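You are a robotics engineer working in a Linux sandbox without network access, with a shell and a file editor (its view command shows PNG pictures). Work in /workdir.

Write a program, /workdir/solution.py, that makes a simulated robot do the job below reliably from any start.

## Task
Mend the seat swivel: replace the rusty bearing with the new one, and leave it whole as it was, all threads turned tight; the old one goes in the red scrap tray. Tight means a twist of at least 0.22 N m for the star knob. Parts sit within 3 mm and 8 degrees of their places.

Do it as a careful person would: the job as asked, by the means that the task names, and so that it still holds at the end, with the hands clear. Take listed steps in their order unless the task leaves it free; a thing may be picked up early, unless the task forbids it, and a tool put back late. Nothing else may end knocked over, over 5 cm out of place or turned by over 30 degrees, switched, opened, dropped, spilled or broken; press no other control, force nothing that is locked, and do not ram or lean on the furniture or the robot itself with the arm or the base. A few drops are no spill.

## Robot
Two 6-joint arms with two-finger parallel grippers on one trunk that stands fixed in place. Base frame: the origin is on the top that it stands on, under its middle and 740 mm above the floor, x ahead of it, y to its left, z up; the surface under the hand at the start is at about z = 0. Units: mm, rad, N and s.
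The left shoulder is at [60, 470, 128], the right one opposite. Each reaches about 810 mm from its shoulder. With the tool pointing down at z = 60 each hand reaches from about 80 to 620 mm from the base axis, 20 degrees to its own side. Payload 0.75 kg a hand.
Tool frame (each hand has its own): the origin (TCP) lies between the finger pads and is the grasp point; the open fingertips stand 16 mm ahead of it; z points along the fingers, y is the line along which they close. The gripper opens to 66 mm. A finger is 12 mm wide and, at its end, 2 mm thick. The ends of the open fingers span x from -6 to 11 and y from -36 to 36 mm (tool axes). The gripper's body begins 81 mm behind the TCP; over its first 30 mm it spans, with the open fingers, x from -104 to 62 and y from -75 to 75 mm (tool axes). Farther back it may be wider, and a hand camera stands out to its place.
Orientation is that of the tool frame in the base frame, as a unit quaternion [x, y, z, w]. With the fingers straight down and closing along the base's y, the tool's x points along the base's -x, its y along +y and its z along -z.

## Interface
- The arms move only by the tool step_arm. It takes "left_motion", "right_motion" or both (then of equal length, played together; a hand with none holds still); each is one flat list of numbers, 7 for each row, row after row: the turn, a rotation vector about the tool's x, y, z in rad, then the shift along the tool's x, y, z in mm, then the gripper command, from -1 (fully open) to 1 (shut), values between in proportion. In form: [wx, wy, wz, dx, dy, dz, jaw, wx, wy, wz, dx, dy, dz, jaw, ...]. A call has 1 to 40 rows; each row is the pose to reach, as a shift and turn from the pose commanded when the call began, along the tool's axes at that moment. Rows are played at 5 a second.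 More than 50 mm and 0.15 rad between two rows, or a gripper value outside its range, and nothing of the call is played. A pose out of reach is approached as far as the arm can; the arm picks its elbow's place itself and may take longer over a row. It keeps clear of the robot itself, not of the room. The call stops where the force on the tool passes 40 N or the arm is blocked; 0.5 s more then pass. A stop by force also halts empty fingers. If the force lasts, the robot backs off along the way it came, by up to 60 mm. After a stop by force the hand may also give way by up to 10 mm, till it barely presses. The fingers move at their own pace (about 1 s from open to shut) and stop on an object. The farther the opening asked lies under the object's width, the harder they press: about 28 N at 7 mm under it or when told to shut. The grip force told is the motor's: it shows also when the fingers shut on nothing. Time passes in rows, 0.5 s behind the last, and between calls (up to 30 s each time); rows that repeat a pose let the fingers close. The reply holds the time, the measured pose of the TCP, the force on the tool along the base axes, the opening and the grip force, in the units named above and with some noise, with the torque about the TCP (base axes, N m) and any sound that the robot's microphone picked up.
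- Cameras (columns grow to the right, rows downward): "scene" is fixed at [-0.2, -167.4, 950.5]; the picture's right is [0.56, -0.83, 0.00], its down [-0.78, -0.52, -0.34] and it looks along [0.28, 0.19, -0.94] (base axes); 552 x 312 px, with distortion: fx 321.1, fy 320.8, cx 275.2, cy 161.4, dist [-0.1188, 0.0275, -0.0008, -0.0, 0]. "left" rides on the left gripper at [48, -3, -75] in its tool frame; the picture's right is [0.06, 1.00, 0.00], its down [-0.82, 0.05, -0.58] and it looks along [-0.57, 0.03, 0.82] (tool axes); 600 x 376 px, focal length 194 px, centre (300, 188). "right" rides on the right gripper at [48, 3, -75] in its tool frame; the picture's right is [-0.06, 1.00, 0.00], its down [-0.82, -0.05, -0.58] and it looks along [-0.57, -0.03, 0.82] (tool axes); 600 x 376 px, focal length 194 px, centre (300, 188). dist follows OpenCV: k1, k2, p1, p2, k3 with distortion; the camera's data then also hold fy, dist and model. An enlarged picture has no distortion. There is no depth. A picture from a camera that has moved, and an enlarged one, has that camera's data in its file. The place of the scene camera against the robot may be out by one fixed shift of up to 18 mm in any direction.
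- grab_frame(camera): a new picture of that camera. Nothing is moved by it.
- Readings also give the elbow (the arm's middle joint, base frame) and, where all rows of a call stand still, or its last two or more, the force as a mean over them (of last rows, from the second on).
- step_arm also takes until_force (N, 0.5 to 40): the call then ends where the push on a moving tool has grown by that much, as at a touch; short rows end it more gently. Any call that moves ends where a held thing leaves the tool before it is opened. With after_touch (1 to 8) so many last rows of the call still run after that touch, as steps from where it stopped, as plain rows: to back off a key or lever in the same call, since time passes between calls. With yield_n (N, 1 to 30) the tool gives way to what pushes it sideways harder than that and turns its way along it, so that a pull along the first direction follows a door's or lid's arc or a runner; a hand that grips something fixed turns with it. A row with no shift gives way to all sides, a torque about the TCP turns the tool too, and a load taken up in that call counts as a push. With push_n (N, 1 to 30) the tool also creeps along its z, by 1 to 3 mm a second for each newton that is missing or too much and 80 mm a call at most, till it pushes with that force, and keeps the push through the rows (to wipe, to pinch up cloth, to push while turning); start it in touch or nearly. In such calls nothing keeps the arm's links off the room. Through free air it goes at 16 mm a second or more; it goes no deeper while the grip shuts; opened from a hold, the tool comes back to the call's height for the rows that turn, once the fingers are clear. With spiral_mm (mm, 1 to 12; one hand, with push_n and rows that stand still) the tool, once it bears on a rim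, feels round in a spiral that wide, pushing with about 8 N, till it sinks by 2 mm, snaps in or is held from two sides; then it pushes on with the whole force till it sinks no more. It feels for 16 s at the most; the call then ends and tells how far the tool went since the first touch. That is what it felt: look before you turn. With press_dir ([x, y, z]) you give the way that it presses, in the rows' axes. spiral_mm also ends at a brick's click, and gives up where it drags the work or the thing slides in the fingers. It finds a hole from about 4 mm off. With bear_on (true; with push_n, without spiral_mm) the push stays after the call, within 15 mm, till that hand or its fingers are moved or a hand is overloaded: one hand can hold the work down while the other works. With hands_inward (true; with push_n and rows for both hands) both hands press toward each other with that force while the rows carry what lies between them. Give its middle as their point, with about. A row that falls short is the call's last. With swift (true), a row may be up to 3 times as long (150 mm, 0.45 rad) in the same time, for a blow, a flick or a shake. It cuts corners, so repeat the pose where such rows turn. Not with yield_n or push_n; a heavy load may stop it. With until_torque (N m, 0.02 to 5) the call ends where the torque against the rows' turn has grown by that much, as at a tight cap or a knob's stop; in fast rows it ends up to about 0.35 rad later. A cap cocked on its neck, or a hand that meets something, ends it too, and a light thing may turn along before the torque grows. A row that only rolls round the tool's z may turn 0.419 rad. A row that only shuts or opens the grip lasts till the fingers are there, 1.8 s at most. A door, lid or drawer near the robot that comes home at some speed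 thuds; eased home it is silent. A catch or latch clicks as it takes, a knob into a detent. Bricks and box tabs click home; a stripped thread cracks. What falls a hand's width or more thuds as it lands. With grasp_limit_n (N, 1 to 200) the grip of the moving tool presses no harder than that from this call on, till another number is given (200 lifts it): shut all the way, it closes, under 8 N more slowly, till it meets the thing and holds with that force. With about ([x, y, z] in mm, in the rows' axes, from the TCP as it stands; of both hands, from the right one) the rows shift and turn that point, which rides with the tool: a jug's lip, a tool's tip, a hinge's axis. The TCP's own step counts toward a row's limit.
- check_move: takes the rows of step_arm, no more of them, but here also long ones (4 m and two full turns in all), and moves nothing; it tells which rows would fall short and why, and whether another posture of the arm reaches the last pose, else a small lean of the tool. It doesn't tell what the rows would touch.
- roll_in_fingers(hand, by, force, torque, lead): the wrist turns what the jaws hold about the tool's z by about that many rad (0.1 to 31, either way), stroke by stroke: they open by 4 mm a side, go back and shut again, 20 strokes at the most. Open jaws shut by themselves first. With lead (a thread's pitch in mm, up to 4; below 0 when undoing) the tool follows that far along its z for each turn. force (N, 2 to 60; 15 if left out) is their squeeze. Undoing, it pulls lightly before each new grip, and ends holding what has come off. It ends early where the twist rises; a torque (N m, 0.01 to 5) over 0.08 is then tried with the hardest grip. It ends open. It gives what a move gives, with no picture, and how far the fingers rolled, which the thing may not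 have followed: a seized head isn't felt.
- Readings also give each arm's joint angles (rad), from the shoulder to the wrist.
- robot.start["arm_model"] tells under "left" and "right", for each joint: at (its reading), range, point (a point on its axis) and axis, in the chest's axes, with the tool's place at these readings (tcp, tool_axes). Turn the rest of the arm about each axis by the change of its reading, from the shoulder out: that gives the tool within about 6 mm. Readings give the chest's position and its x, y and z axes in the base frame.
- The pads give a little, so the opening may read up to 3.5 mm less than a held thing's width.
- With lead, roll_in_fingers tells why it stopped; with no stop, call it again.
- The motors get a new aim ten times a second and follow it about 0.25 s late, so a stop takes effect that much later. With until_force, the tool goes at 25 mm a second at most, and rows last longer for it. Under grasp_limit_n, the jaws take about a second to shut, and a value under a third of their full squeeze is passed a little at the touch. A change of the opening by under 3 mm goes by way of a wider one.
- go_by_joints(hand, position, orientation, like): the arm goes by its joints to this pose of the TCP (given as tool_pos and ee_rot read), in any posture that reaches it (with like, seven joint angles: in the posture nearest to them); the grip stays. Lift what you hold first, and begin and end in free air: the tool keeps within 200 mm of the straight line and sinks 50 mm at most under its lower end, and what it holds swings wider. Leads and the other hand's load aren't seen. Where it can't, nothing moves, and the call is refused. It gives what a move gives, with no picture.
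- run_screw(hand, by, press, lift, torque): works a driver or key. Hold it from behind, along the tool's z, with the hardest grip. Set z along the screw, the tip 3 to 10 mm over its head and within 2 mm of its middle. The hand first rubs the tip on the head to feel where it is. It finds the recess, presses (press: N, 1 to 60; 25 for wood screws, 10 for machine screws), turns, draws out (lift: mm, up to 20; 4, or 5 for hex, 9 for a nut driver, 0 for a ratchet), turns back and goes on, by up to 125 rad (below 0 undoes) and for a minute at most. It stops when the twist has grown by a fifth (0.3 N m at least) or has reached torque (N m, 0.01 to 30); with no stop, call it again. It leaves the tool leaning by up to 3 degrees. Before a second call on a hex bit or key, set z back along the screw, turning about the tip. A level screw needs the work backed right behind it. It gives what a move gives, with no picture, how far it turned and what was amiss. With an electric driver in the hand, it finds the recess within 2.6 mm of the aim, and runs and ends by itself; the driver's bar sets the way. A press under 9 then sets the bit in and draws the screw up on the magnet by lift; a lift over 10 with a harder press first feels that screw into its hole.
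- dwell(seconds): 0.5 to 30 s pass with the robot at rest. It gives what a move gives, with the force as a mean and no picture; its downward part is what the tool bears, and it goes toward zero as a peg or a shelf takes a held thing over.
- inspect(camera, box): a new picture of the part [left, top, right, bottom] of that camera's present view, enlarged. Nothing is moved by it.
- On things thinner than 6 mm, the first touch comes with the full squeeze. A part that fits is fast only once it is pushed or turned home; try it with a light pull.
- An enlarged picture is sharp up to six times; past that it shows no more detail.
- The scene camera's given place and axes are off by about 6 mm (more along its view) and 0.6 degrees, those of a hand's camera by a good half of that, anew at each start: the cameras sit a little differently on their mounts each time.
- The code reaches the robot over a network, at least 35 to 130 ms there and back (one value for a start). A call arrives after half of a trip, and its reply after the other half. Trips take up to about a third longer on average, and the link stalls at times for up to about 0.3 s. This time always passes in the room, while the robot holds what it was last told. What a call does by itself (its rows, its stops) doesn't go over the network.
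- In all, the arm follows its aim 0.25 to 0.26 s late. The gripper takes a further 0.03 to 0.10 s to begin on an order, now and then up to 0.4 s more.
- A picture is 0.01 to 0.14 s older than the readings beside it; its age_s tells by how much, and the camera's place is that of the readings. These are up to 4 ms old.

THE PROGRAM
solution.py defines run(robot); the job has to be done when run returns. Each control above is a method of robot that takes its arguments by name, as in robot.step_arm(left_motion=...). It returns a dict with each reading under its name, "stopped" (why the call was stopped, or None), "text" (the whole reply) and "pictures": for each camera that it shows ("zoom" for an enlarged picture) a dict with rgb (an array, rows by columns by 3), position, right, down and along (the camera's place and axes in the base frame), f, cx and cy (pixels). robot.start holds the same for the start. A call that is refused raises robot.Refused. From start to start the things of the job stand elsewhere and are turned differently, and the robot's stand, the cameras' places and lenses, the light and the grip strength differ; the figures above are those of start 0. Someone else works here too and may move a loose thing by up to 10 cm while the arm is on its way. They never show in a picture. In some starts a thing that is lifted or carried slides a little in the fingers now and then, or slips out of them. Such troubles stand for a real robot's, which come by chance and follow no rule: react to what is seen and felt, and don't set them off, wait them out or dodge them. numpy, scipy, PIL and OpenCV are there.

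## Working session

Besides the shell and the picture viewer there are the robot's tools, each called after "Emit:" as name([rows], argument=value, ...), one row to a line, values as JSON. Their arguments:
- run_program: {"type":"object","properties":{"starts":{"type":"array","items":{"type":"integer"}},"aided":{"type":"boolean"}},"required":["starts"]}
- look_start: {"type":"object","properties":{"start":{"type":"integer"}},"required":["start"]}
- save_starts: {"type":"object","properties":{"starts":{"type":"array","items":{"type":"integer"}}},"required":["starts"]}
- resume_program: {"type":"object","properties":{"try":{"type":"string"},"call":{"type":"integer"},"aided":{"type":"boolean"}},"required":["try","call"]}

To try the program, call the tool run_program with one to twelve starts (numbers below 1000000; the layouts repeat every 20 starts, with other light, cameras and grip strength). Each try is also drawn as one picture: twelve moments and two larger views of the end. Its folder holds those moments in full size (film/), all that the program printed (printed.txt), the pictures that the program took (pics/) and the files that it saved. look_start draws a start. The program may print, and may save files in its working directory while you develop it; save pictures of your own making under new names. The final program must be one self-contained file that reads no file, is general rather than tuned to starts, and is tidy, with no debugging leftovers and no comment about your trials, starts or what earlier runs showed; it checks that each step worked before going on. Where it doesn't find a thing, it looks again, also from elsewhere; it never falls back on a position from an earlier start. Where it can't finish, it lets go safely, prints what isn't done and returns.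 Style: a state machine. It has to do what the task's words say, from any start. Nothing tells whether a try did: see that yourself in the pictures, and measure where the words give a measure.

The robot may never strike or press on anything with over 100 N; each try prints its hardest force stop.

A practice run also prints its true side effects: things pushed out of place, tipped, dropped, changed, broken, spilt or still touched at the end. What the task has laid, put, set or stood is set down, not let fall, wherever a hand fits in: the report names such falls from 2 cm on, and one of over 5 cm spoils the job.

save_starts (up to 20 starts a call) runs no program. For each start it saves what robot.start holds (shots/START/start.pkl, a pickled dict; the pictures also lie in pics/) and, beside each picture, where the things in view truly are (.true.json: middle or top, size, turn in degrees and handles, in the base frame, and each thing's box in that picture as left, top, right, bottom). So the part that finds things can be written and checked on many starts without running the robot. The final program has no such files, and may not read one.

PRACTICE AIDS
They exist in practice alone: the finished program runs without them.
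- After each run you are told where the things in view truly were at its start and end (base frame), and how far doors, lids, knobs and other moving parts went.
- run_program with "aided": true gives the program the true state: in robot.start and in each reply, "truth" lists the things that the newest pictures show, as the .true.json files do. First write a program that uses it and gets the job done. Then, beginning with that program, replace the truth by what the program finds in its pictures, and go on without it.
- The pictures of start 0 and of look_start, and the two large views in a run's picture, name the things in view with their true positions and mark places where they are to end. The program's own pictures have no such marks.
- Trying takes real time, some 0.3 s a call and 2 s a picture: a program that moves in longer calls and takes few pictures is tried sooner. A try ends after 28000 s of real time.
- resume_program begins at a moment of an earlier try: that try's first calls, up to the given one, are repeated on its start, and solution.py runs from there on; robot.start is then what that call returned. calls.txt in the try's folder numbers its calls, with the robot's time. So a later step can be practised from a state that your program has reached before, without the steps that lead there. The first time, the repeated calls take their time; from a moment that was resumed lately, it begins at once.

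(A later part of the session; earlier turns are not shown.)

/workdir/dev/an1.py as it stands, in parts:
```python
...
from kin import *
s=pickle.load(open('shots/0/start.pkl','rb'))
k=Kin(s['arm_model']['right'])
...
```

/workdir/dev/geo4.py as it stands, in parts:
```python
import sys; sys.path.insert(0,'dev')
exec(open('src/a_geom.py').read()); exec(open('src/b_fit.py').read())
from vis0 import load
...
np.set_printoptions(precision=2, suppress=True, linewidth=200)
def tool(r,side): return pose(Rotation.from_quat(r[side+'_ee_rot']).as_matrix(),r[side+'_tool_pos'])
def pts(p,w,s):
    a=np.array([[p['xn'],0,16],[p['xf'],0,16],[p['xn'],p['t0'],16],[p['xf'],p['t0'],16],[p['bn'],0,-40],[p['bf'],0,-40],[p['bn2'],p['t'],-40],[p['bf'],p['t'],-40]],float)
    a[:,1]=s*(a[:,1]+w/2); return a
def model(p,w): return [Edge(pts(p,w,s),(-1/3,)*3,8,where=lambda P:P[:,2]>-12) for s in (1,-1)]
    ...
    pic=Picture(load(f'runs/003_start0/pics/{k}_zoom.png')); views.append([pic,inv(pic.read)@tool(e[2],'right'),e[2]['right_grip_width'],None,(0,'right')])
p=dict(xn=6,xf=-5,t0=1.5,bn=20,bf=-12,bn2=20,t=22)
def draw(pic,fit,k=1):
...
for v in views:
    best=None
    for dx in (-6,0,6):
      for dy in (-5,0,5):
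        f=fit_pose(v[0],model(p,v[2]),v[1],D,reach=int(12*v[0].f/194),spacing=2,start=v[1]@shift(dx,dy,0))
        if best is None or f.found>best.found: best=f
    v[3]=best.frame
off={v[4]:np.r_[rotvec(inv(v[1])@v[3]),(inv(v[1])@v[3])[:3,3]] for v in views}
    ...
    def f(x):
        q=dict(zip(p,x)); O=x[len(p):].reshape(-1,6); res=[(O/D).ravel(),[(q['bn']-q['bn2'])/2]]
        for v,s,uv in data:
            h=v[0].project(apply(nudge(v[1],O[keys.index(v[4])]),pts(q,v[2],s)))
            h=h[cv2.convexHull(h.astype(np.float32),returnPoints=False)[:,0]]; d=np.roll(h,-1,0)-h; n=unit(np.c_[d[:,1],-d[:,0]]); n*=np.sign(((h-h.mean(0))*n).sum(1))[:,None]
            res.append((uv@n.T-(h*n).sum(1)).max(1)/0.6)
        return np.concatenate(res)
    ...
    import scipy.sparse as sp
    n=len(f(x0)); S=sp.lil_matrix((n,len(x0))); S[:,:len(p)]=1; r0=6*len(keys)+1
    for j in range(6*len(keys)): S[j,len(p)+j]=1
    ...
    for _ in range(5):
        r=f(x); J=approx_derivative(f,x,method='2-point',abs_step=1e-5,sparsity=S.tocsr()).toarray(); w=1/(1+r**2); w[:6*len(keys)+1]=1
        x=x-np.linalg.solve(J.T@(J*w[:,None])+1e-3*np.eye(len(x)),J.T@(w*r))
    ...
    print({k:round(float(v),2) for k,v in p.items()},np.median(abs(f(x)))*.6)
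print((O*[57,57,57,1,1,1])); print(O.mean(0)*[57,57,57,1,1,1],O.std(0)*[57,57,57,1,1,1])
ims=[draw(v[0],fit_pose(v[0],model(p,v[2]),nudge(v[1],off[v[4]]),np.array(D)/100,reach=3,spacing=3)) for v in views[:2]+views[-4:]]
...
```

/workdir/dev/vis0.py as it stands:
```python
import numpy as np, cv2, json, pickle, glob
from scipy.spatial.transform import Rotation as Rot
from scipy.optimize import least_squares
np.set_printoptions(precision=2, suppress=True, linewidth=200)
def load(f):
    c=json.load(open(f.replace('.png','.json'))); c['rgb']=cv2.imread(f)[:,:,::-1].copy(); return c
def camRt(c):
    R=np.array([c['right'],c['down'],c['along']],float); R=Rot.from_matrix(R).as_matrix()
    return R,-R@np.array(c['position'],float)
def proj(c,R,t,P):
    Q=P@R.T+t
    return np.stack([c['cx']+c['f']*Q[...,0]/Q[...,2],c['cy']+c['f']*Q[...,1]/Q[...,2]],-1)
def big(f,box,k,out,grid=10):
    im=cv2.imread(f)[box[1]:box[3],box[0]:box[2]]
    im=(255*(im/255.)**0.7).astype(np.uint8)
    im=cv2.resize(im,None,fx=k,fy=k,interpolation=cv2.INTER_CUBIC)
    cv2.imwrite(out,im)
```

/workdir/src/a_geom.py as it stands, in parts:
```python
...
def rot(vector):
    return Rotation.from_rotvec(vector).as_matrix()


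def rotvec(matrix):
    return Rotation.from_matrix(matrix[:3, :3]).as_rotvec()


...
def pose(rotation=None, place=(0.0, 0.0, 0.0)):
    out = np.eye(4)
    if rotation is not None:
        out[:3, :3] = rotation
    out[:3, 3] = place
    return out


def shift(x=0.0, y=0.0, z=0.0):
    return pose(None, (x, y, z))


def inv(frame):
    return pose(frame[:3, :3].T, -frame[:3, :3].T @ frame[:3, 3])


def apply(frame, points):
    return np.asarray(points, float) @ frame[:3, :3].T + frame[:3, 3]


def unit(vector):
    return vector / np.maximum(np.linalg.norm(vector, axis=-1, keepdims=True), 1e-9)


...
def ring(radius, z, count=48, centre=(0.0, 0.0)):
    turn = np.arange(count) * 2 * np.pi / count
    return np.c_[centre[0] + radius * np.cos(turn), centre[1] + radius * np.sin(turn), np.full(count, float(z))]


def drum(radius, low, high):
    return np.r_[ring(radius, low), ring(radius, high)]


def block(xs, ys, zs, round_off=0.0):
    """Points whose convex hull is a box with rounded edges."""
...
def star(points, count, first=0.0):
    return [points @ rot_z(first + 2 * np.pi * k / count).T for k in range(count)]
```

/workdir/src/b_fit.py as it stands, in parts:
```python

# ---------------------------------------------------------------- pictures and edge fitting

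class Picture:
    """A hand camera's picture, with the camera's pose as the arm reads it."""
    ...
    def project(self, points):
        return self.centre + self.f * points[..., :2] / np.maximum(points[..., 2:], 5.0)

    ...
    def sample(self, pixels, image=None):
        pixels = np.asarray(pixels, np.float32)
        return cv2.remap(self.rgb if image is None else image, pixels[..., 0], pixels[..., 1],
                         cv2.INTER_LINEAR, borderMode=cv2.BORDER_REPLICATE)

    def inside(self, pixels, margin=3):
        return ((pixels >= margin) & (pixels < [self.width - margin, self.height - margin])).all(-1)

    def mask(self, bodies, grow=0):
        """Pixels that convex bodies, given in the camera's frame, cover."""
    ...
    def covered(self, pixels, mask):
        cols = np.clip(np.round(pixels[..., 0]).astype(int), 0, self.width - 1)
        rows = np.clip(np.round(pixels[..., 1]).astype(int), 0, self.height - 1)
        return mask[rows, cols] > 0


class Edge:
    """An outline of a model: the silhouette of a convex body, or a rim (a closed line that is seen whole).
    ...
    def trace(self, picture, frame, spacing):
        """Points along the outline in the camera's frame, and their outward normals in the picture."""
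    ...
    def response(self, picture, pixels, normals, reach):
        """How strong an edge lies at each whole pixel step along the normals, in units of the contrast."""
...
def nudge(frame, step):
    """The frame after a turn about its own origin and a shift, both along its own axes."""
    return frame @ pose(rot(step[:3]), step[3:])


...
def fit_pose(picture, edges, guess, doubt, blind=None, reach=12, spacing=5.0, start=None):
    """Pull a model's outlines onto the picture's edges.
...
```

View /workdir/v/a.png

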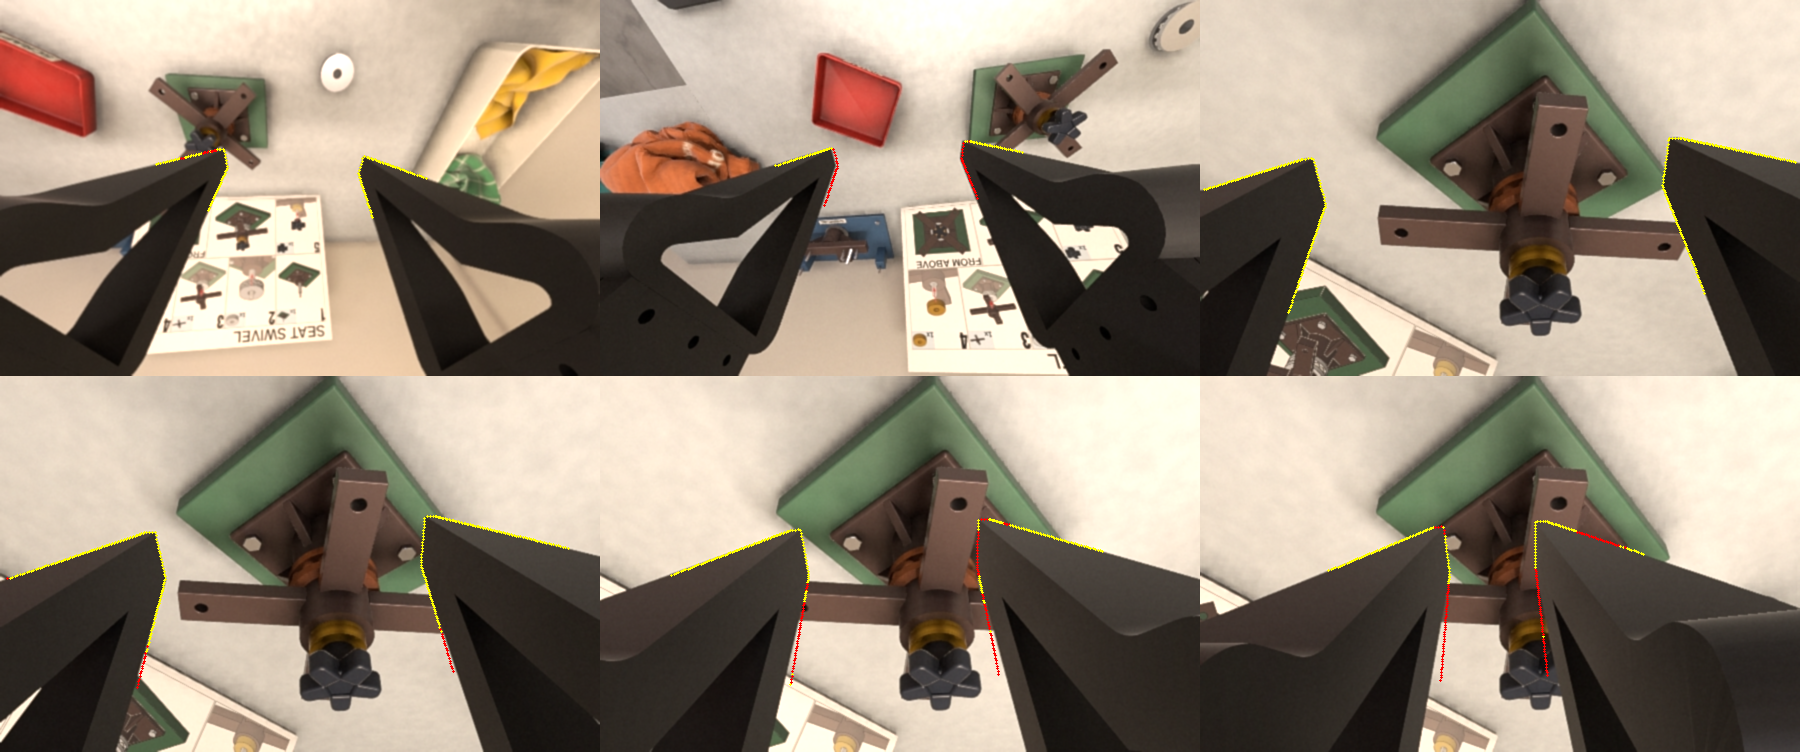

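```bash
cd /workdir; python3 - <<'EOF'
s=open('dev/geo4.py').read()
s=s.replace("[p['bn'],0,-40],[p['bf'],0,-40]","[p['bn'],p['yi'],-40],[p['bf'],p['yi'],-40]")
s=s.replace("a[:,1]=s*(a[:,1]+w/2); return a","a[:,1]=s*(a[:,1]+w/2+p['gap']); a[:,2]+=p['dz']; return a")
s=s.replace("p=dict(xn=6,xf=-5,t0=1.5,bn=20,bf=-12,bn2=20,t=22)","p=dict(xn=7,xf=-3,t0=1.8,bn=20,bf=-12,bn2=20,t=24,yi=4,gap=0,dz=0)")
s=s.replace("[(q['bn']-q['bn2'])/2]","[(q['bn']-q['bn2'])/2,q['dz']*1]").replace("r0=6*len(keys)+1","r0=6*len(keys)+2").replace("w[:6*len(keys)+1]=1","w[:6*len(keys)+2]=1")
s=s.replace("for dy in (-5,0,5):","for dy,dz in [(a,b) for a in (-4,0,4) for b in (-5,0,5)]:").replace("shift(dx,dy,0)","shift(dx,dy,dz)")
s=s.replace("print((O*[57,57,57,1,1,1])); ","print((O*[57,57,57,1,1,1])[:8]); ")
open('dev/geo4.py','w').write(s)
EOF
time python3 dev/geo4.py
```

```text
{'xn': 10.17, 'xf': 1.11, 't0': 2.1, 'bn': 19.46, 'bf': -20.15, 'bn2': 19.46, 't': 34.26, 'yi': 5.83, 'gap': -0.02, 'dz': -3.42} 0.13046051521072144
{'xn': 9.56, 'xf': 0.36, 't0': 2.35, 'bn': 19.57, 'bf': -19.08, 'bn2': 19.57, 't': 31.89, 'yi': 4.89, 'gap': 0.32, 'dz': -2.45} 0.1092645192538928
{'xn': 9.27, 'xf': -0.1, 't0': 2.14, 'bn': 19.73, 'bf': -18.64, 'bn2': 19.74, 't': 30.09, 'yi': 4.42, 'gap': 0.61, 'dz': -1.87} 0.102535404658056
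{'xn': 9.0, 'xf': -0.52, 't0': 1.93, 'bn': 19.84, 'bf': -18.21, 'bn2': 19.84, 't': 28.6, 'yi': 3.96, 'gap': 0.9, 'dz': -1.33} 0.0999912641845544
{'xn': 8.76, 'xf': -0.93, 't0': 1.57, 'bn': 20.04, 'bf': -18.24, 'bn2': 20.04, 't': 26.79, 'yi': 3.72, 'gap': 1.19, 'dz': -0.78} 0.1026190628984942
{'xn': 8.68, 'xf': -1.16, 't0': 1.29, 'bn': 20.19, 'bf': -18.34, 'bn2': 20.19, 't': 25.76, 'yi': 3.7, 'gap': 1.32, 'dz': -0.54} 0.10204794134286743
[[ 0.06 -0.51 -0.11 -1.69 -2.55 -1.03]
 [-1.62 -0.39  0.29  3.05  0.71 -1.97]
 [ 0.16  0.37 -1.07  2.63 -0.08 -4.5 ]
 [-0.39 -0.03 -0.07  1.45  3.19 -5.88]
 [ 0.14 -0.11 -0.08  1.08 -2.49  2.37]
 [-0.03 -0.27 -0.05 -5.35  0.85  9.58]
 [-0.17  0.09  1.07  4.6  -0.18 -8.32]
 [ 0.18 -0.25 -0.11 -3.65  0.3   1.67]]
[ 0.1  -0.   -0.41 -0.02 -1.1  -0.22] [0.33 0.22 0.58 3.04 1.94 5.04]
real	0m15.320s
user	0m18.612s
sys	0m0.199s
```

View /workdir/v/a.png

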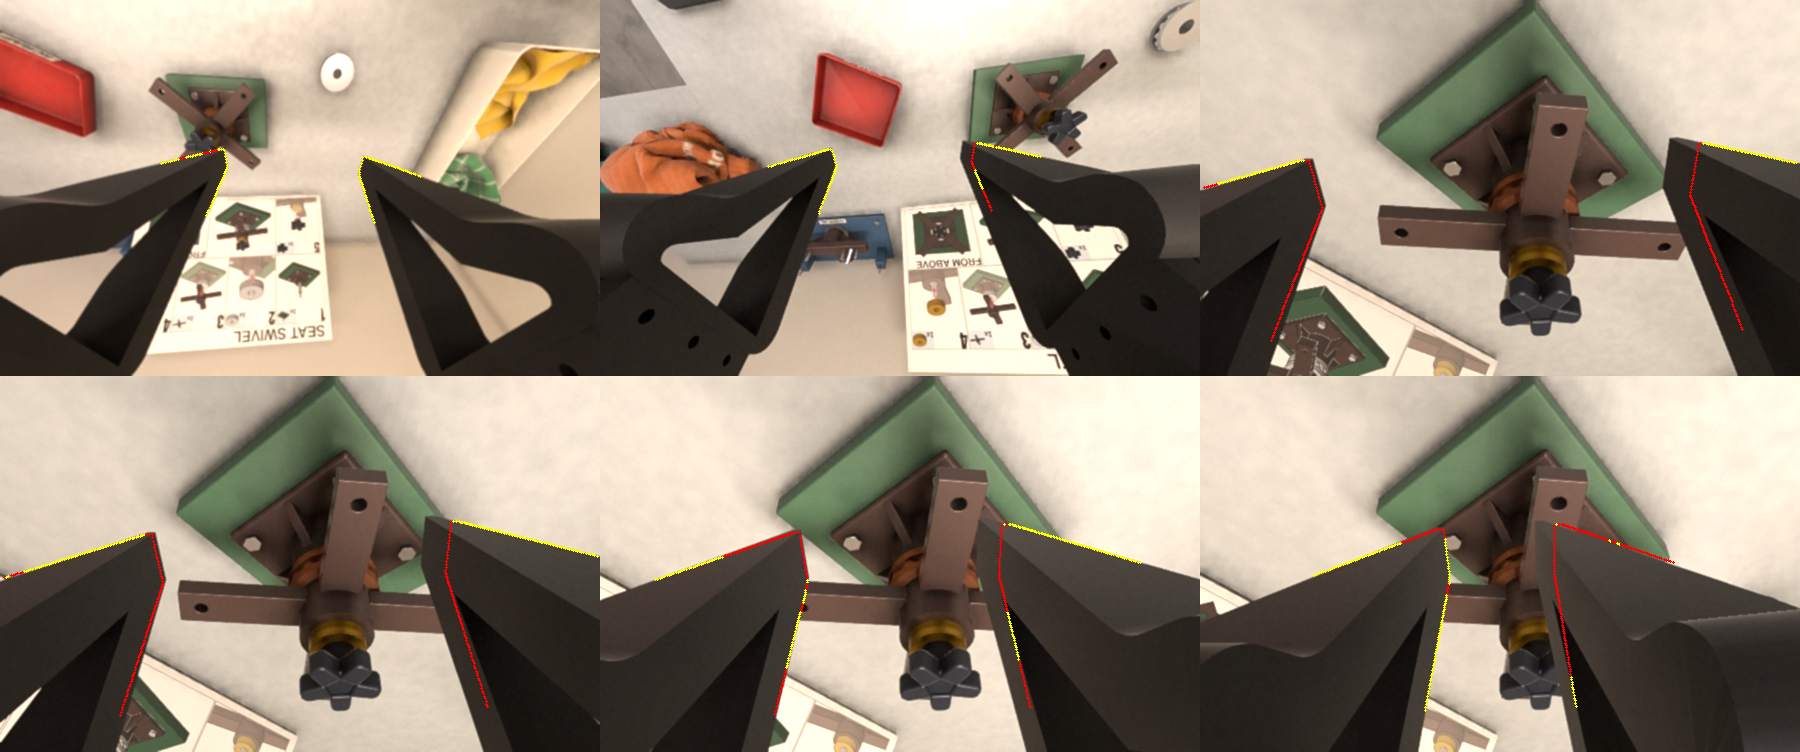

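```bash
cd /workdir; cat >> src/b_fit.py <<'EOF'


def grid(*spans):
    """All steps (three turns, three shifts) made of the given values; a number stands for itself alone."""
    return np.stack(np.meshgrid(*[np.atleast_1d(span) for span in spans], indexing="ij"), -1).reshape(-1, 6).astype(float)


def span(extent, step):
    return np.linspace(-extent, extent, 2 * int(np.ceil(extent / step)) + 1)


def search(picture, edges, guess, steps, blind=None, blur=2.0, keep=3):
    """The few poses, out of the guess nudged by each step, whose outlines agree best with the picture."""
    soft = cv2.GaussianBlur(picture.rgb, (0, 0), blur / 2) * picture.white
    turns = guess[:3, :3] @ Rotation.from_rotvec(steps[:, :3]).as_matrix()
    places = apply(guess, steps[:, 3:])
    score = np.zeros(len(steps))
    for edge in edges:
        points, normals = edge.trace(picture, guess, 3.0 * blur)
        if not len(points):
            continue
        local = apply(inv(guess), points).astype(np.float32)
        image = soft if edge.channel is None else soft @ np.asarray(edge.channel, np.float32)
        for k in range(0, len(steps), 4000):
            some = slice(k, k + 4000)
            pixels = picture.project(local @ turns[some].transpose(0, 2, 1) + places[some, None])
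            fall = picture.sample(pixels - blur * normals, image) - picture.sample(pixels + blur * normals, image)
            strength = (np.linalg.norm(fall, axis=2) / np.sqrt(3) if edge.channel is None else fall) / edge.contrast
            worth = strength / (np.abs(strength) + 2.0)
            unseen = ~picture.inside(pixels) if blind is None else ~picture.inside(pixels) | picture.covered(pixels, blind)
            score[some] += np.where(unseen, 0.15, worth).sum(1)
    corners = apply(guess, np.concatenate([edge.points[::max(1, len(edge.points) // 8)] for edge in edges]))
    chosen, outlines = [], []
    for k in np.argsort(-score)[:60]:
        frame = nudge(guess, steps[k])
        outline = picture.project(apply(frame @ inv(guess), corners))
        if all(np.abs(outline - other).max() > 3 * blur for other in outlines):
            chosen.append(frame)
            outlines.append(outline)
        if len(chosen) == keep:
            break
    return chosen


def locate(picture, edges, guess, doubt, steps, blind=None, blur=2.0, keep=3, spacing=4.0):
    """Search coarsely, refine the best few poses and return the one with the most outline found."""
    fits = [fit_pose(picture, edges, guess, doubt, blind, int(2 * blur + 2), spacing, start)
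            for start in search(picture, edges, guess, steps, blind, blur, keep)]
    return max(fits, key=lambda fit: fit.found - 0.3 * (fit.sought - fit.found))
EOF
python3 - <<'EOF'
s=open('/workdir/dev/geo4.py').read()
a=s.index("    best=None\n"); b=s.index("    v[3]=best.frame")
s=s[:a]+"    best=locate(v[0],model(p,v[2]),v[1],D,grid(0,0,0,span(12,1),span(10,1),span(14,2)),blur=2.0*(v[0].f/194)**.7,spacing=2)\n"+s[b:]
s=s.replace("p=dict(xn=7,xf=-3,t0=1.8,bn=20,bf=-12,bn2=20,t=24,yi=4,gap=0,dz=0)","p=dict(xn=9,xf=-1,t0=1.8,bn=20,bf=-18,bn2=20,t=26,yi=4,gap=0,dz=0)")
s=s.replace("print((O*[57,57,57,1,1,1])[:8]); ","print(np.c_[(O*[57,57,57,1,1,1])[::2],(O*[57,57,57,1,1,1])[1::2]]); ")
open('/workdir/dev/geo4.py','w').write(s)
EOF
time python3 dev/geo4.py
```

```text
{'xn': 8.89, 'xf': -0.83, 't0': 1.94, 'bn': 20.31, 'bf': -21.23, 'bn2': 20.31, 't': 26.2, 'yi': 5.7, 'gap': -0.09, 'dz': -0.45} 0.06537729289510708
{'xn': 8.89, 'xf': -0.84, 't0': 1.89, 'bn': 19.28, 'bf': -21.26, 'bn2': 19.28, 't': 30.01, 'yi': 5.7, 'gap': -0.09, 'dz': -0.46} 0.06663150115497274
{'xn': 8.88, 'xf': -0.83, 't0': 1.96, 'bn': 19.4, 'bf': -21.25, 'bn2': 19.4, 't': 29.45, 'yi': 5.68, 'gap': -0.09, 'dz': -0.45} 0.061361834655462744
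{'xn': 8.88, 'xf': -0.84, 't0': 1.98, 'bn': 19.38, 'bf': -21.23, 'bn2': 19.38, 't': 29.45, 'yi': 5.66, 'gap': -0.08, 'dz': -0.44} 0.059887043063952206
{'xn': 8.88, 'xf': -0.84, 't0': 1.98, 'bn': 19.38, 'bf': -21.22, 'bn2': 19.38, 't': 29.45, 'yi': 5.66, 'gap': -0.08, 'dz': -0.43} 0.06009925666896986
{'xn': 8.88, 'xf': -0.84, 't0': 1.98, 'bn': 19.38, 'bf': -21.22, 'bn2': 19.38, 't': 29.45, 'yi': 5.66, 'gap': -0.08, 'dz': -0.43} 0.05956574243728596
[[ 0.12 -0.36 -0.04 -0.21 -2.52 -5.13 -0.02 -0.09  0.07  1.49 -0.87  2.81]
 [-0.06  0.02  0.03  1.1   3.2   0.56 -0.39  0.01 -0.05  2.78  3.17 -9.84]
 [ 0.25 -0.14 -0.05  2.48 -2.5  -1.92 -0.16 -0.15 -0.1  -3.78  0.87  5.1 ]
 [ 0.01 -0.18 -0.04  2.71 -3.52 -2.33  0.01 -0.12 -0.16 -2.13  0.38 -2.58]
 [ 0.08 -0.17  0.03 -6.14  0.59  2.93 -0.05 -0.07 -0.57 -2.39  0.19  0.3 ]
 [ 0.15  0.05  0.03  0.25  0.76 -0.68 -0.01  0.12  0.18  2.56 -1.04  4.17]
 [ 0.21  0.2   0.05 -0.23 -2.61  1.77 -0.03  0.1  -0.04  4.13  1.9  -3.73]
 [ 0.   -0.02  0.27  2.92  3.52 -1.22 -0.11  0.1  -0.05  0.32  1.96 -1.44]
 [ 0.29  0.26  0.01  0.38  1.09 -2.75 -0.06  0.12  0.12 -5.16  1.89  4.45]
 [ 0.14  0.1   0.2  -4.46  1.24  1.75 -0.08  0.04 -0.09  0.13  3.72  0.71]
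 [ 0.01  0.02  0.24 -0.49  0.96 -1.12  0.04  0.33  0.06  3.38  0.46  2.71]
 [-0.03 -0.08 -0.22  1.16 -1.44  0.36  0.01  0.09 -0.44 -2.45  3.47 -1.27]
 [ 0.39 -0.24  0.    1.08  0.07 -2.94  0.21  0.01 -0.23  1.76 -1.83 -1.98]
 [ 0.17 -0.15  0.03 -3.29 -4.62 -0.1  -0.18 -0.06  0.07  3.55 -1.06  0.91]
 [ 0.25  0.03  0.41  0.4  -2.42  3.   -0.24  0.3   0.18 -4.98 -0.39  6.96]
 [ 0.3   0.07 -0.78  2.29 -3.31 -4.38 -0.05  0.   -0.02 -1.13  0.93  4.32]
 [ 0.07 -0.03  0.18  2.91 -0.95 -3.37 -0.02 -0.26 -0.04  6.37 -1.17 -5.78]
 [-0.    0.04  0.05 -2.06 -0.53 -2.08 -0.16  0.15  0.07 -1.66 -0.16  0.51]
 [-0.02  0.03  0.21 -3.71  0.75  4.48 -0.15 -0.11  0.2   0.44 -3.04  5.42]
 [ 0.   -0.04  0.14  2.81  1.59 -2.36 -0.07 -0.15  0.2  -3.04  0.89 -3.19]]
[ 0.02 -0.01  0.    0.   -0.01 -0.18] [0.16 0.15 0.22 2.88 2.06 3.48]
real	0m8.556s
user	0m11.698s
sys	0m0.574s
```

View /workdir/v/a.png

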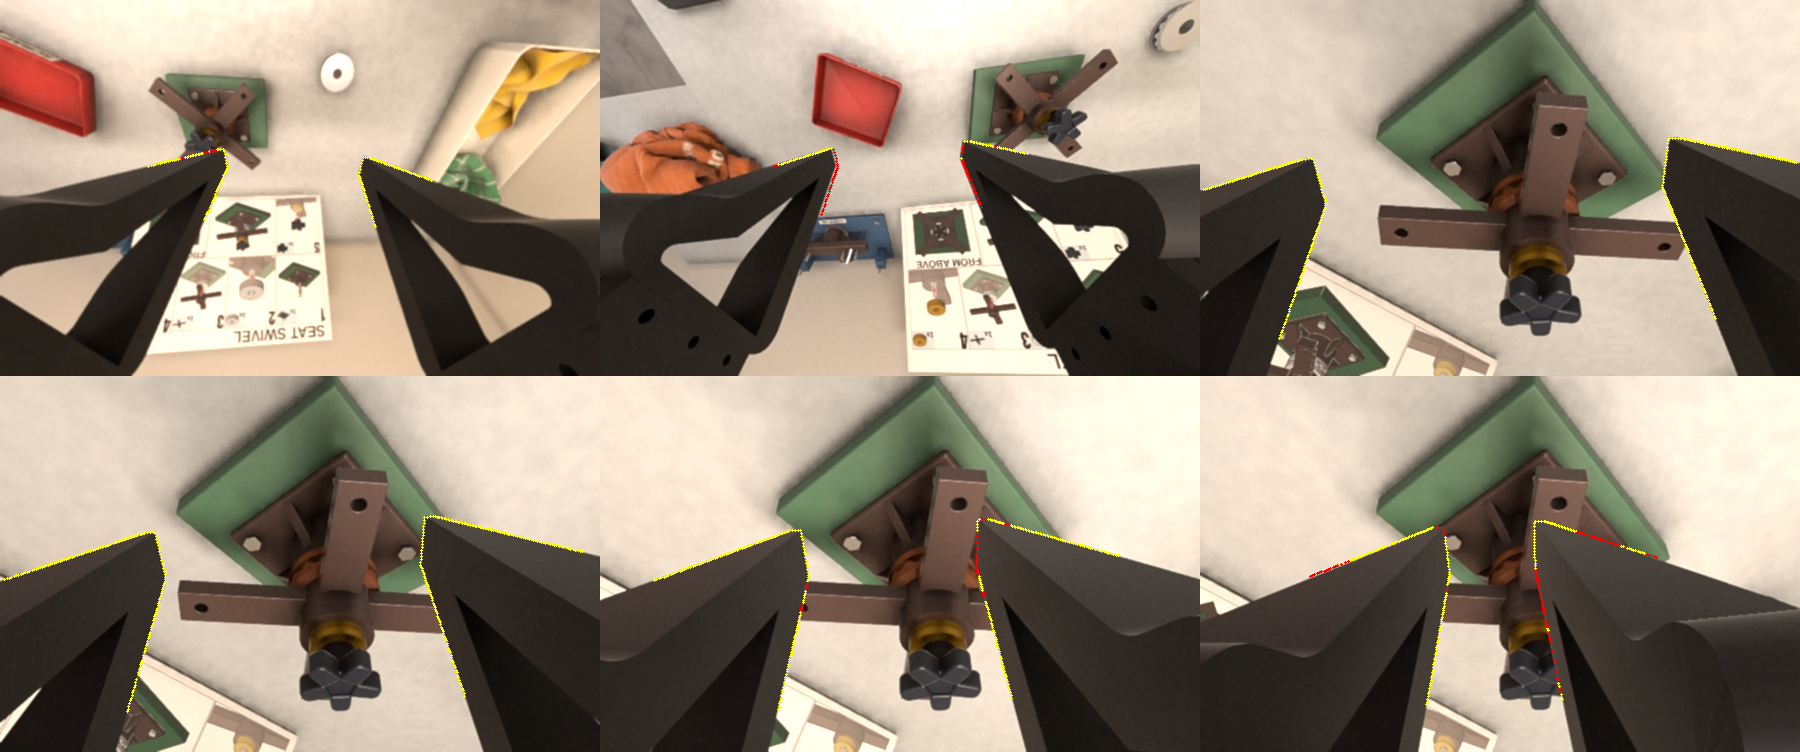

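```bash
cd /workdir; cat > dev/geo5.py <<'EOF'
import sys; sys.path.insert(0,'dev')
exec(open('src/a_geom.py').read()); exec(open('src/b_fit.py').read())
from vis0 import load
import glob,pickle
np.set_printoptions(precision=2, suppress=True, linewidth=200)
def tool(r,side): return pose(Rotation.from_quat(r[side+'_ee_rot']).as_matrix(),r[side+'_tool_pos'])
def finger(w,s):
    a=np.array([[8.9,0,16],[-.8,0,16],[8.9,2,16],[-.8,2,16],[19.4,5.7,-40],[-21.2,5.7,-40],[19.4,29.5,-40],[-21.2,29.5,-40]],float)
    a[:,1]=s*(a[:,1]+w/2); return a
def model(w): return [Edge(finger(w,s),(-1/3,)*3,8,where=lambda P:P[:,2]>-12) for s in (1,-1)]
s=pickle.load(open('shots/0/start.pkl','rb'))
D=[.003]*3+[10]*3
for side,fs in (('right',['shots/0/pics/000_right.png']+[f'runs/003_start0/pics/{k}.png' for k in '000_right 003_right 004_zoom 012_right 013_zoom 075_right 076_zoom 088_right 089_zoom 091_zoom'.split()]),('left',[f'runs/002_start0/pics/{k}.png' for k in '000_left 003_left 024_left 025_zoom 027_left 028_zoom'.split()])):
  g=inv(Picture(s['pictures'][side]).read)@tool(s,side)
  for f in fs:
    pic=Picture(load(f))
    b=locate(pic,model(65.9),g,D,grid(0,0,0,span(12,1),span(10,1),span(14,2)),blur=2.0*(pic.f/194)**.7,spacing=2)
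    print(f,pic.f,b.found,b.sought,(inv(g)@b.frame)[:3,3],np.degrees(rotvec(inv(g)@b.frame)),np.median(abs(b.marks[2])))
EOF
time python3 dev/geo5.py
```

```text
shots/0/pics/000_right.png 194.4 188 190 [ 1.74 -1.9   2.15] [-0.04 -0.04  0.06] 0.062103173614113966
runs/003_start0/pics/000_right.png 194.4 188 190 [ 1.74 -1.9   2.15] [-0.04 -0.04  0.06] 0.062103173614113966
runs/003_start0/pics/003_right.png 194.4 189 189 [ 1.72 -1.94  2.17] [-0.03 -0.04  0.05] 0.05077053817470255
runs/003_start0/pics/004_zoom.png 462.7 393 393 [ 1.62 -1.97  2.68] [-0.08 -0.1   0.04] 0.09094738019766635
runs/003_start0/pics/012_right.png 194.4 186 189 [ 1.7  -1.96  2.26] [-0.03 -0.04  0.04] 0.05756524435907421
runs/003_start0/pics/013_zoom.png 346.4 334 334 [ 1.66 -1.96  2.6 ] [-0.06 -0.09  0.05] 0.08453179159170614
runs/003_start0/pics/075_right.png 194.4 184 189 [ 1.72 -1.9   2.24] [-0.03 -0.03  0.04] 0.09860280132589501
runs/003_start0/pics/076_zoom.png 502.8 352 366 [ 1.61 -1.95  2.7 ] [-0.09 -0.06  0.01] 0.13892764633915825
runs/003_start0/pics/088_right.png 194.4 187 190 [ 1.74 -1.91  2.08] [-0.04 -0.03  0.05] 0.05898020536301819
runs/003_start0/pics/089_zoom.png 571.8 320 320 [ 1.6  -1.97  2.69] [-0.11 -0.03 -0.  ] 0.11442819700924087
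runs/003_start0/pics/091_zoom.png 529.7 347 347 [ 1.61 -1.96  2.69] [-0.1  -0.06  0.02] 0.11096000335918157
runs/002_start0/pics/000_left.png 194.4 197 216 [-0.34 -2.53 -5.21] [ 0.03 -0.04 -0.03] 0.08104883534447879
runs/002_start0/pics/003_left.png 194.4 210 216 [-0.39 -2.5  -5.17] [ 0.05 -0.05 -0.05] 0.08802028857829391
runs/002_start0/pics/024_left.png 194.4 216 216 [-0.4  -2.51 -5.09] [ 0.04 -0.03 -0.05] 0.04708671017044301
runs/002_start0/pics/025_zoom.png 456.9 311 314 [-0.5  -2.54 -4.54] [ 0.08 -0.11 -0.05] 0.08050492313230107
runs/002_start0/pics/027_left.png 194.4 216 216 [-0.36 -2.54 -5.25] [ 0.04 -0.04 -0.06] 0.053538209632304275
runs/002_start0/pics/028_zoom.png 456.9 375 375 [-0.49 -2.52 -4.6 ] [ 0.13 -0.13 -0.03] 0.07498886157042568
real	0m1.701s
user	0m1.788s
sys	0m0.158s
```

```bash
cd /workdir; cat > dev/bundle.py <<'EOF'
import sys; sys.path.insert(0,'dev')
exec(open('src/a_geom.py').read()); exec(open('src/b_fit.py').read())
from vis0 import load
import glob,pickle
np.set_printoptions(precision=2, suppress=True, linewidth=200)
def draw(pic,fit,gamma=.7):
    im=(np.clip(pic.rgb/255,0,1)**gamma*255).astype(np.uint8)[:,:,::-1].copy()
    if len(fit.marks):
      for q,h in zip(*fit.marks[:2]): cv2.circle(im,tuple(np.round(q).astype(int)),1,(0,255,255) if h else (0,0,255),-1)
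    return im
def sheet(ims,cols,out):
    ims=list(ims)+[ims[0]*0]*(-len(ims)%cols)
    cv2.imwrite(out,np.vstack([np.hstack(ims[i:i+cols]) for i in range(0,len(ims),cols)]))
def bundle(views,model,p,reaches=(6,4,3,3),prior=3.0):
    """views: [pic,frame,blind]"""
    p0=np.array(list(p.values()),float)
    for reach in reaches:
        data=[]
        for pic,fr,blind in views:
            d=[]
            for e in model(p):
                P,n=e.trace(pic,fr,3); px=pic.project(P)
                if len(P) and blind is not None: ok=~pic.covered(px,blind); px,n=px[ok],n[ok]
                if not len(px): d.append(np.zeros((0,2))); continue
                st,al=e.response(pic,px,n,reach); k=np.clip((st*al).argmax(1),1,2*reach-1); i=np.arange(len(k))
                o=k-reach+.5*(st[i,k+1]-st[i,k-1])/np.maximum(2*st[i,k]-st[i,k-1]-st[i,k+1],1e-6); ok=(st[i,k]>.8)&(abs(o)<reach-1)&(st[i,k]>=st[i,k+1])&(st[i,k]>=st[i,k-1])
                d.append((px+o[:,None]*n)[ok])
            data.append(d)
        def res(M,pic,fr,d):
            out=[]
            for e,uv in zip(M,d):
                if not len(uv): continue
                h=pic.project(apply(fr,e.points)); h=h[cv2.convexHull(h.astype(np.float32),returnPoints=False)[:,0]]; dd=np.roll(h,-1,0)-h; n=unit(np.c_[dd[:,1],-dd[:,0]]); n*=np.sign(((h-h.mean(0))*n).sum(1))[:,None]
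                out.append((uv@n.T-(h*n).sum(1)).max(1))
            return np.concatenate(out)/.5
        for _ in range(3):
            M=model(p); Ms=[model({**p,k:p[k]+.02}) for k in p]; n=len(p)+6*len(views)
            H=np.zeros((n,n)); g=np.zeros(n); H[:len(p),:len(p)]=np.eye(len(p))/prior**2*30; g[:len(p)]=(np.array(list(p.values()))-p0)/prior**2*30; allr=[]
            for j,((pic,fr,_),d) in enumerate(zip(views,data)):
                r=res(M,pic,fr,d); J=np.zeros((len(r),n)); allr.append(r*.5)
                for a,Mk in enumerate(Ms): J[:,a]=(res(Mk,pic,fr,d)-r)/.02
                for a in range(6):
                    h=1e-4 if a<3 else .02; J[:,len(p)+6*j+a]=(res(M,pic,nudge(fr,np.eye(6)[a]*h),d)-r)/h
                w=1/(1+r**2); H+=J.T@(J*w[:,None]); g+=J.T@(w*r)
            H[len(p):,len(p):]+=np.diag(np.tile([1e3]*3+[.1]*3,len(views)))
            x=-np.linalg.solve(H,g); p=dict(zip(p,np.array(list(p.values()))+x[:len(p)]))
            for j,v in enumerate(views): v[1]=nudge(v[1],x[len(p)+6*j:][:6])
        print({k:round(float(v),2) for k,v in p.items()},np.median(abs(np.concatenate(allr))).round(3))
    return p
def finger(w,s):
    a=np.array([[8.9,0,16],[-.8,0,16],[8.9,2,16],[-.8,2,16],[19.4,5.7,-40],[-21.2,5.7,-40],[19.4,29.5,-40],[-21.2,29.5,-40]],float)
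    a[:,1]=s*(a[:,1]+w/2); return a
def tool(r,side): return pose(Rotation.from_quat(r[side+'_ee_rot']).as_matrix(),r[side+'_tool_pos'])
GREEN=np.array((-0.7,1,-0.3))
EOF
cat > dev/geo6.py <<'EOF'
exec(open('dev/bundle.py').read())
def model(p):
    h=p['h']; b=p['b']
    plate=block([-60,60],[-75,75],[p['z00'],h],p['ro']); foot=block([-b,b],[-b,b],[h,p['fz']],p['fr'])
    top=block([-58,58],[-73,73],[h-.01,h])
    arms=star(block([10,p['L']],[-p['w'],p['w']],[p['z0'],p['z1']]),4,np.pi/4)
    hub=drum(p['hub'],72,100); col=drum(p['col'],101,p['cz']); neck=drum(p['neck'],110,125); bear=drum(26,56,72); ped=drum(p['ped'],22,56)
    lobes=star(block([0,p['kL']],[-p['kw'],p['kw']],[p['kz'],133],p['kr']),5,-np.pi/2)
    gus=star(np.array([[x,y,z] for x,z in ((20,22),(43,22),(20,49)) for y in (-3,3)],float),4)
    bolts=star(drum(6,22,28)+[34,34,0],4)
    upper=[hub,col,neck]+lobes
    cov=[ped,bear]+gus+bolts+arms+upper
    E=[Edge(plate,GREEN,5,cov+[foot],pure=True),Edge(foot,-GREEN,5,cov,top)]
    E+=[Edge(a,None,6,upper+[x for x in arms if x is not a]) for a in arms]
    E+=[Edge(a,None,6,upper) for a in star(ring(p['hole'],p['z1'],24,(p['hr'],0)),4,np.pi/4)]
    E+=[Edge(a,(-1/3,)*3,6,[neck]+[x for x in lobes if x is not a]) for a in lobes]
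    E+=[Edge(hub,None,6,arms+[col,neck,bear]+lobes),Edge(col,None,6,[neck]+lobes),Edge(neck,None,6,lobes),Edge(bear,None,6,arms+upper),Edge(ped,None,6,[bear,foot]+gus+arms+upper)]
    return E
p=dict(h=16,z00=0,ro=2,b=45,fz=22,fr=2,L=85,w=11,z0=73,z1=83,hub=20,col=15,cz=110,neck=9,ped=22,kL=20,kw=5,kz=123,kr=2,hole=3.5,hr=74)
D='runs/003_start0/pics/'
s=pickle.load(open('shots/0/start.pkl','rb')); g=inv(Picture(s['pictures']['right']).read)@tool(s,'right')@shift(1.6,-1.96,2.65)
views=[]
for k in '004 008 010 013 017 050 073 076 078 081 089'.split():
    pic=Picture(load(glob.glob(D+k+'_*.png')[0])); pic.white=np.float32([185/200,1,185/170])
    blind=pic.mask([apply(g,finger(65.9,s)) for s in (1,-1)],5)
    true=pic.read.copy(); true[:3,:3]=rot(np.radians([-1.3,1.2,-3.3]))@true[:3,:3]; true[:3,3]+=[1,2,3]
    gs=inv(true)@shift(349,-11,0)
    f=locate(pic,model(p),gs,[.05]*3+[20]*3,grid(span(.04,.02),span(.04,.02),span(.04,.02),span(14,2),span(14,2),0),blind,blur=3)
    views.append([pic,f.frame,blind])
p=bundle(views,model,p)
ims=[]
for pic,fr,blind in views:
    f=fit_pose(pic,model(p),fr,[.1]*3+[30]*3,blind,reach=3); ims.append(draw(pic,f))
    f2=fit_pose(pic,model(p)[:2],fr,[.1]*3+[30]*3,blind,reach=3)
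    C=shift(349,-11,0)@inv(f.frame)@g; Cr=pic.read@g
    print(f.found,f.sought,C[:3,3]-Cr[:3,3],np.degrees(rotvec(C@inv(Cr))),'plate only: tip',apply(inv(f.frame)@f2.frame,[0,0,121]),np.degrees(rotvec(inv(f.frame)@f2.frame)))
sheet([ims[i] for i in (0,2,3,6,7,8)],3,'v/a.png')
EOF
time python3 dev/geo6.py
```

```text
{'h': 18.12, 'z00': 1.93, 'ro': 1.91, 'b': 44.84, 'fz': 24.37, 'fr': 2.61, 'L': 85.03, 'w': 10.9, 'z0': 73.67, 'z1': 83.43, 'hub': 19.99, 'col': 15.0, 'cz': 109.77, 'neck': 9.04, 'ped': 22.41, 'kL': 20.0, 'kw': 5.04, 'kz': 122.45, 'kr': 1.7, 'hole': 3.54, 'hr': 73.35} 0.313
{'h': 18.94, 'z00': 2.31, 'ro': 2.76, 'b': 44.83, 'fz': 24.99, 'fr': 2.99, 'L': 84.86, 'w': 10.88, 'z0': 74.05, 'z1': 83.75, 'hub': 19.94, 'col': 14.99, 'cz': 109.72, 'neck': 9.03, 'ped': 22.36, 'kL': 19.84, 'kw': 5.1, 'kz': 121.99, 'kr': 1.48, 'hole': 3.59, 'hr': 73.08} 0.221
{'h': 19.04, 'z00': 2.39, 'ro': 2.81, 'b': 44.82, 'fz': 25.13, 'fr': 2.87, 'L': 84.83, 'w': 10.88, 'z0': 74.11, 'z1': 83.86, 'hub': 19.93, 'col': 14.98, 'cz': 109.64, 'neck': 8.97, 'ped': 22.36, 'kL': 19.77, 'kw': 5.14, 'kz': 121.82, 'kr': 1.48, 'hole': 3.58, 'hr': 73.06} 0.189
{'h': 19.02, 'z00': 2.39, 'ro': 2.81, 'b': 44.84, 'fz': 25.12, 'fr': 3.03, 'L': 84.81, 'w': 10.88, 'z0': 74.11, 'z1': 83.85, 'hub': 19.9, 'col': 14.97, 'cz': 109.57, 'neck': 8.95, 'ped': 22.36, 'kL': 19.75, 'kw': 5.16, 'kz': 121.72, 'kr': 1.54, 'hole': 3.58, 'hr': 73.04} 0.182
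468 514 [ 2.33 -2.27  3.84] [-2.26 -0.09 -3.89] plate only: tip [ -1.5   -1.28 120.89] [ 0.71 -0.81  0.06]
513 569 [ 1.23 -2.32  3.01] [-2.1  -0.04 -4.08] plate only: tip [  0.8   -0.15 121.2 ] [0.08 0.39 0.09]
452 593 [ 1.2  -1.95  2.57] [-2.22 -0.06 -4.15] plate only: tip [ -0.2    0.25 120.95] [-0.09 -0.11 -0.05]
521 597 [ 3.4  -2.85  2.7 ] [-2.02  0.04 -4.15] plate only: tip [  0.28   0.04 120.94] [-0.03  0.13  0.01]
503 567 [-0.52 -3.64  2.73] [-2.2 -0.3 -4.1] plate only: tip [  0.75  -0.08 121.01] [0.06 0.36 0.01]
516 569 [ 1.41 -2.4   2.8 ] [-2.11 -0.03 -4.13] plate only: tip [  0.9   -0.15 121.22] [0.08 0.44 0.08]
459 491 [ 2.4  -1.09  2.01] [-1.39  1.34 -3.28] plate only: tip [ -0.2    0.13 120.92] [-0.04 -0.13 -0.11]
496 541 [-1.07  3.08 -0.61] [-0.38  2.94 -1.49] plate only: tip [ -0.03   0.19 120.95] [-0.08 -0.03 -0.14]
353 453 [-1.18  2.47 -0.29] [-0.43  2.99 -1.37] plate only: tip [  0.12   0.17 120.95] [ 0.   -0.02 -0.03]
501 539 [ 0.15  2.46 -0.39] [-0.39  2.73 -1.84] plate only: tip [ -0.05   0.18 120.98] [-0.09 -0.03 -0.12]
496 520 [ 3.05 -1.91  3.03] [-1.55  1.01 -3.55] plate only: tip [ -0.09   0.07 120.93] [-0.01 -0.06 -0.02]
real	0m18.874s
user	0m22.730s
sys	0m0.675s
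```

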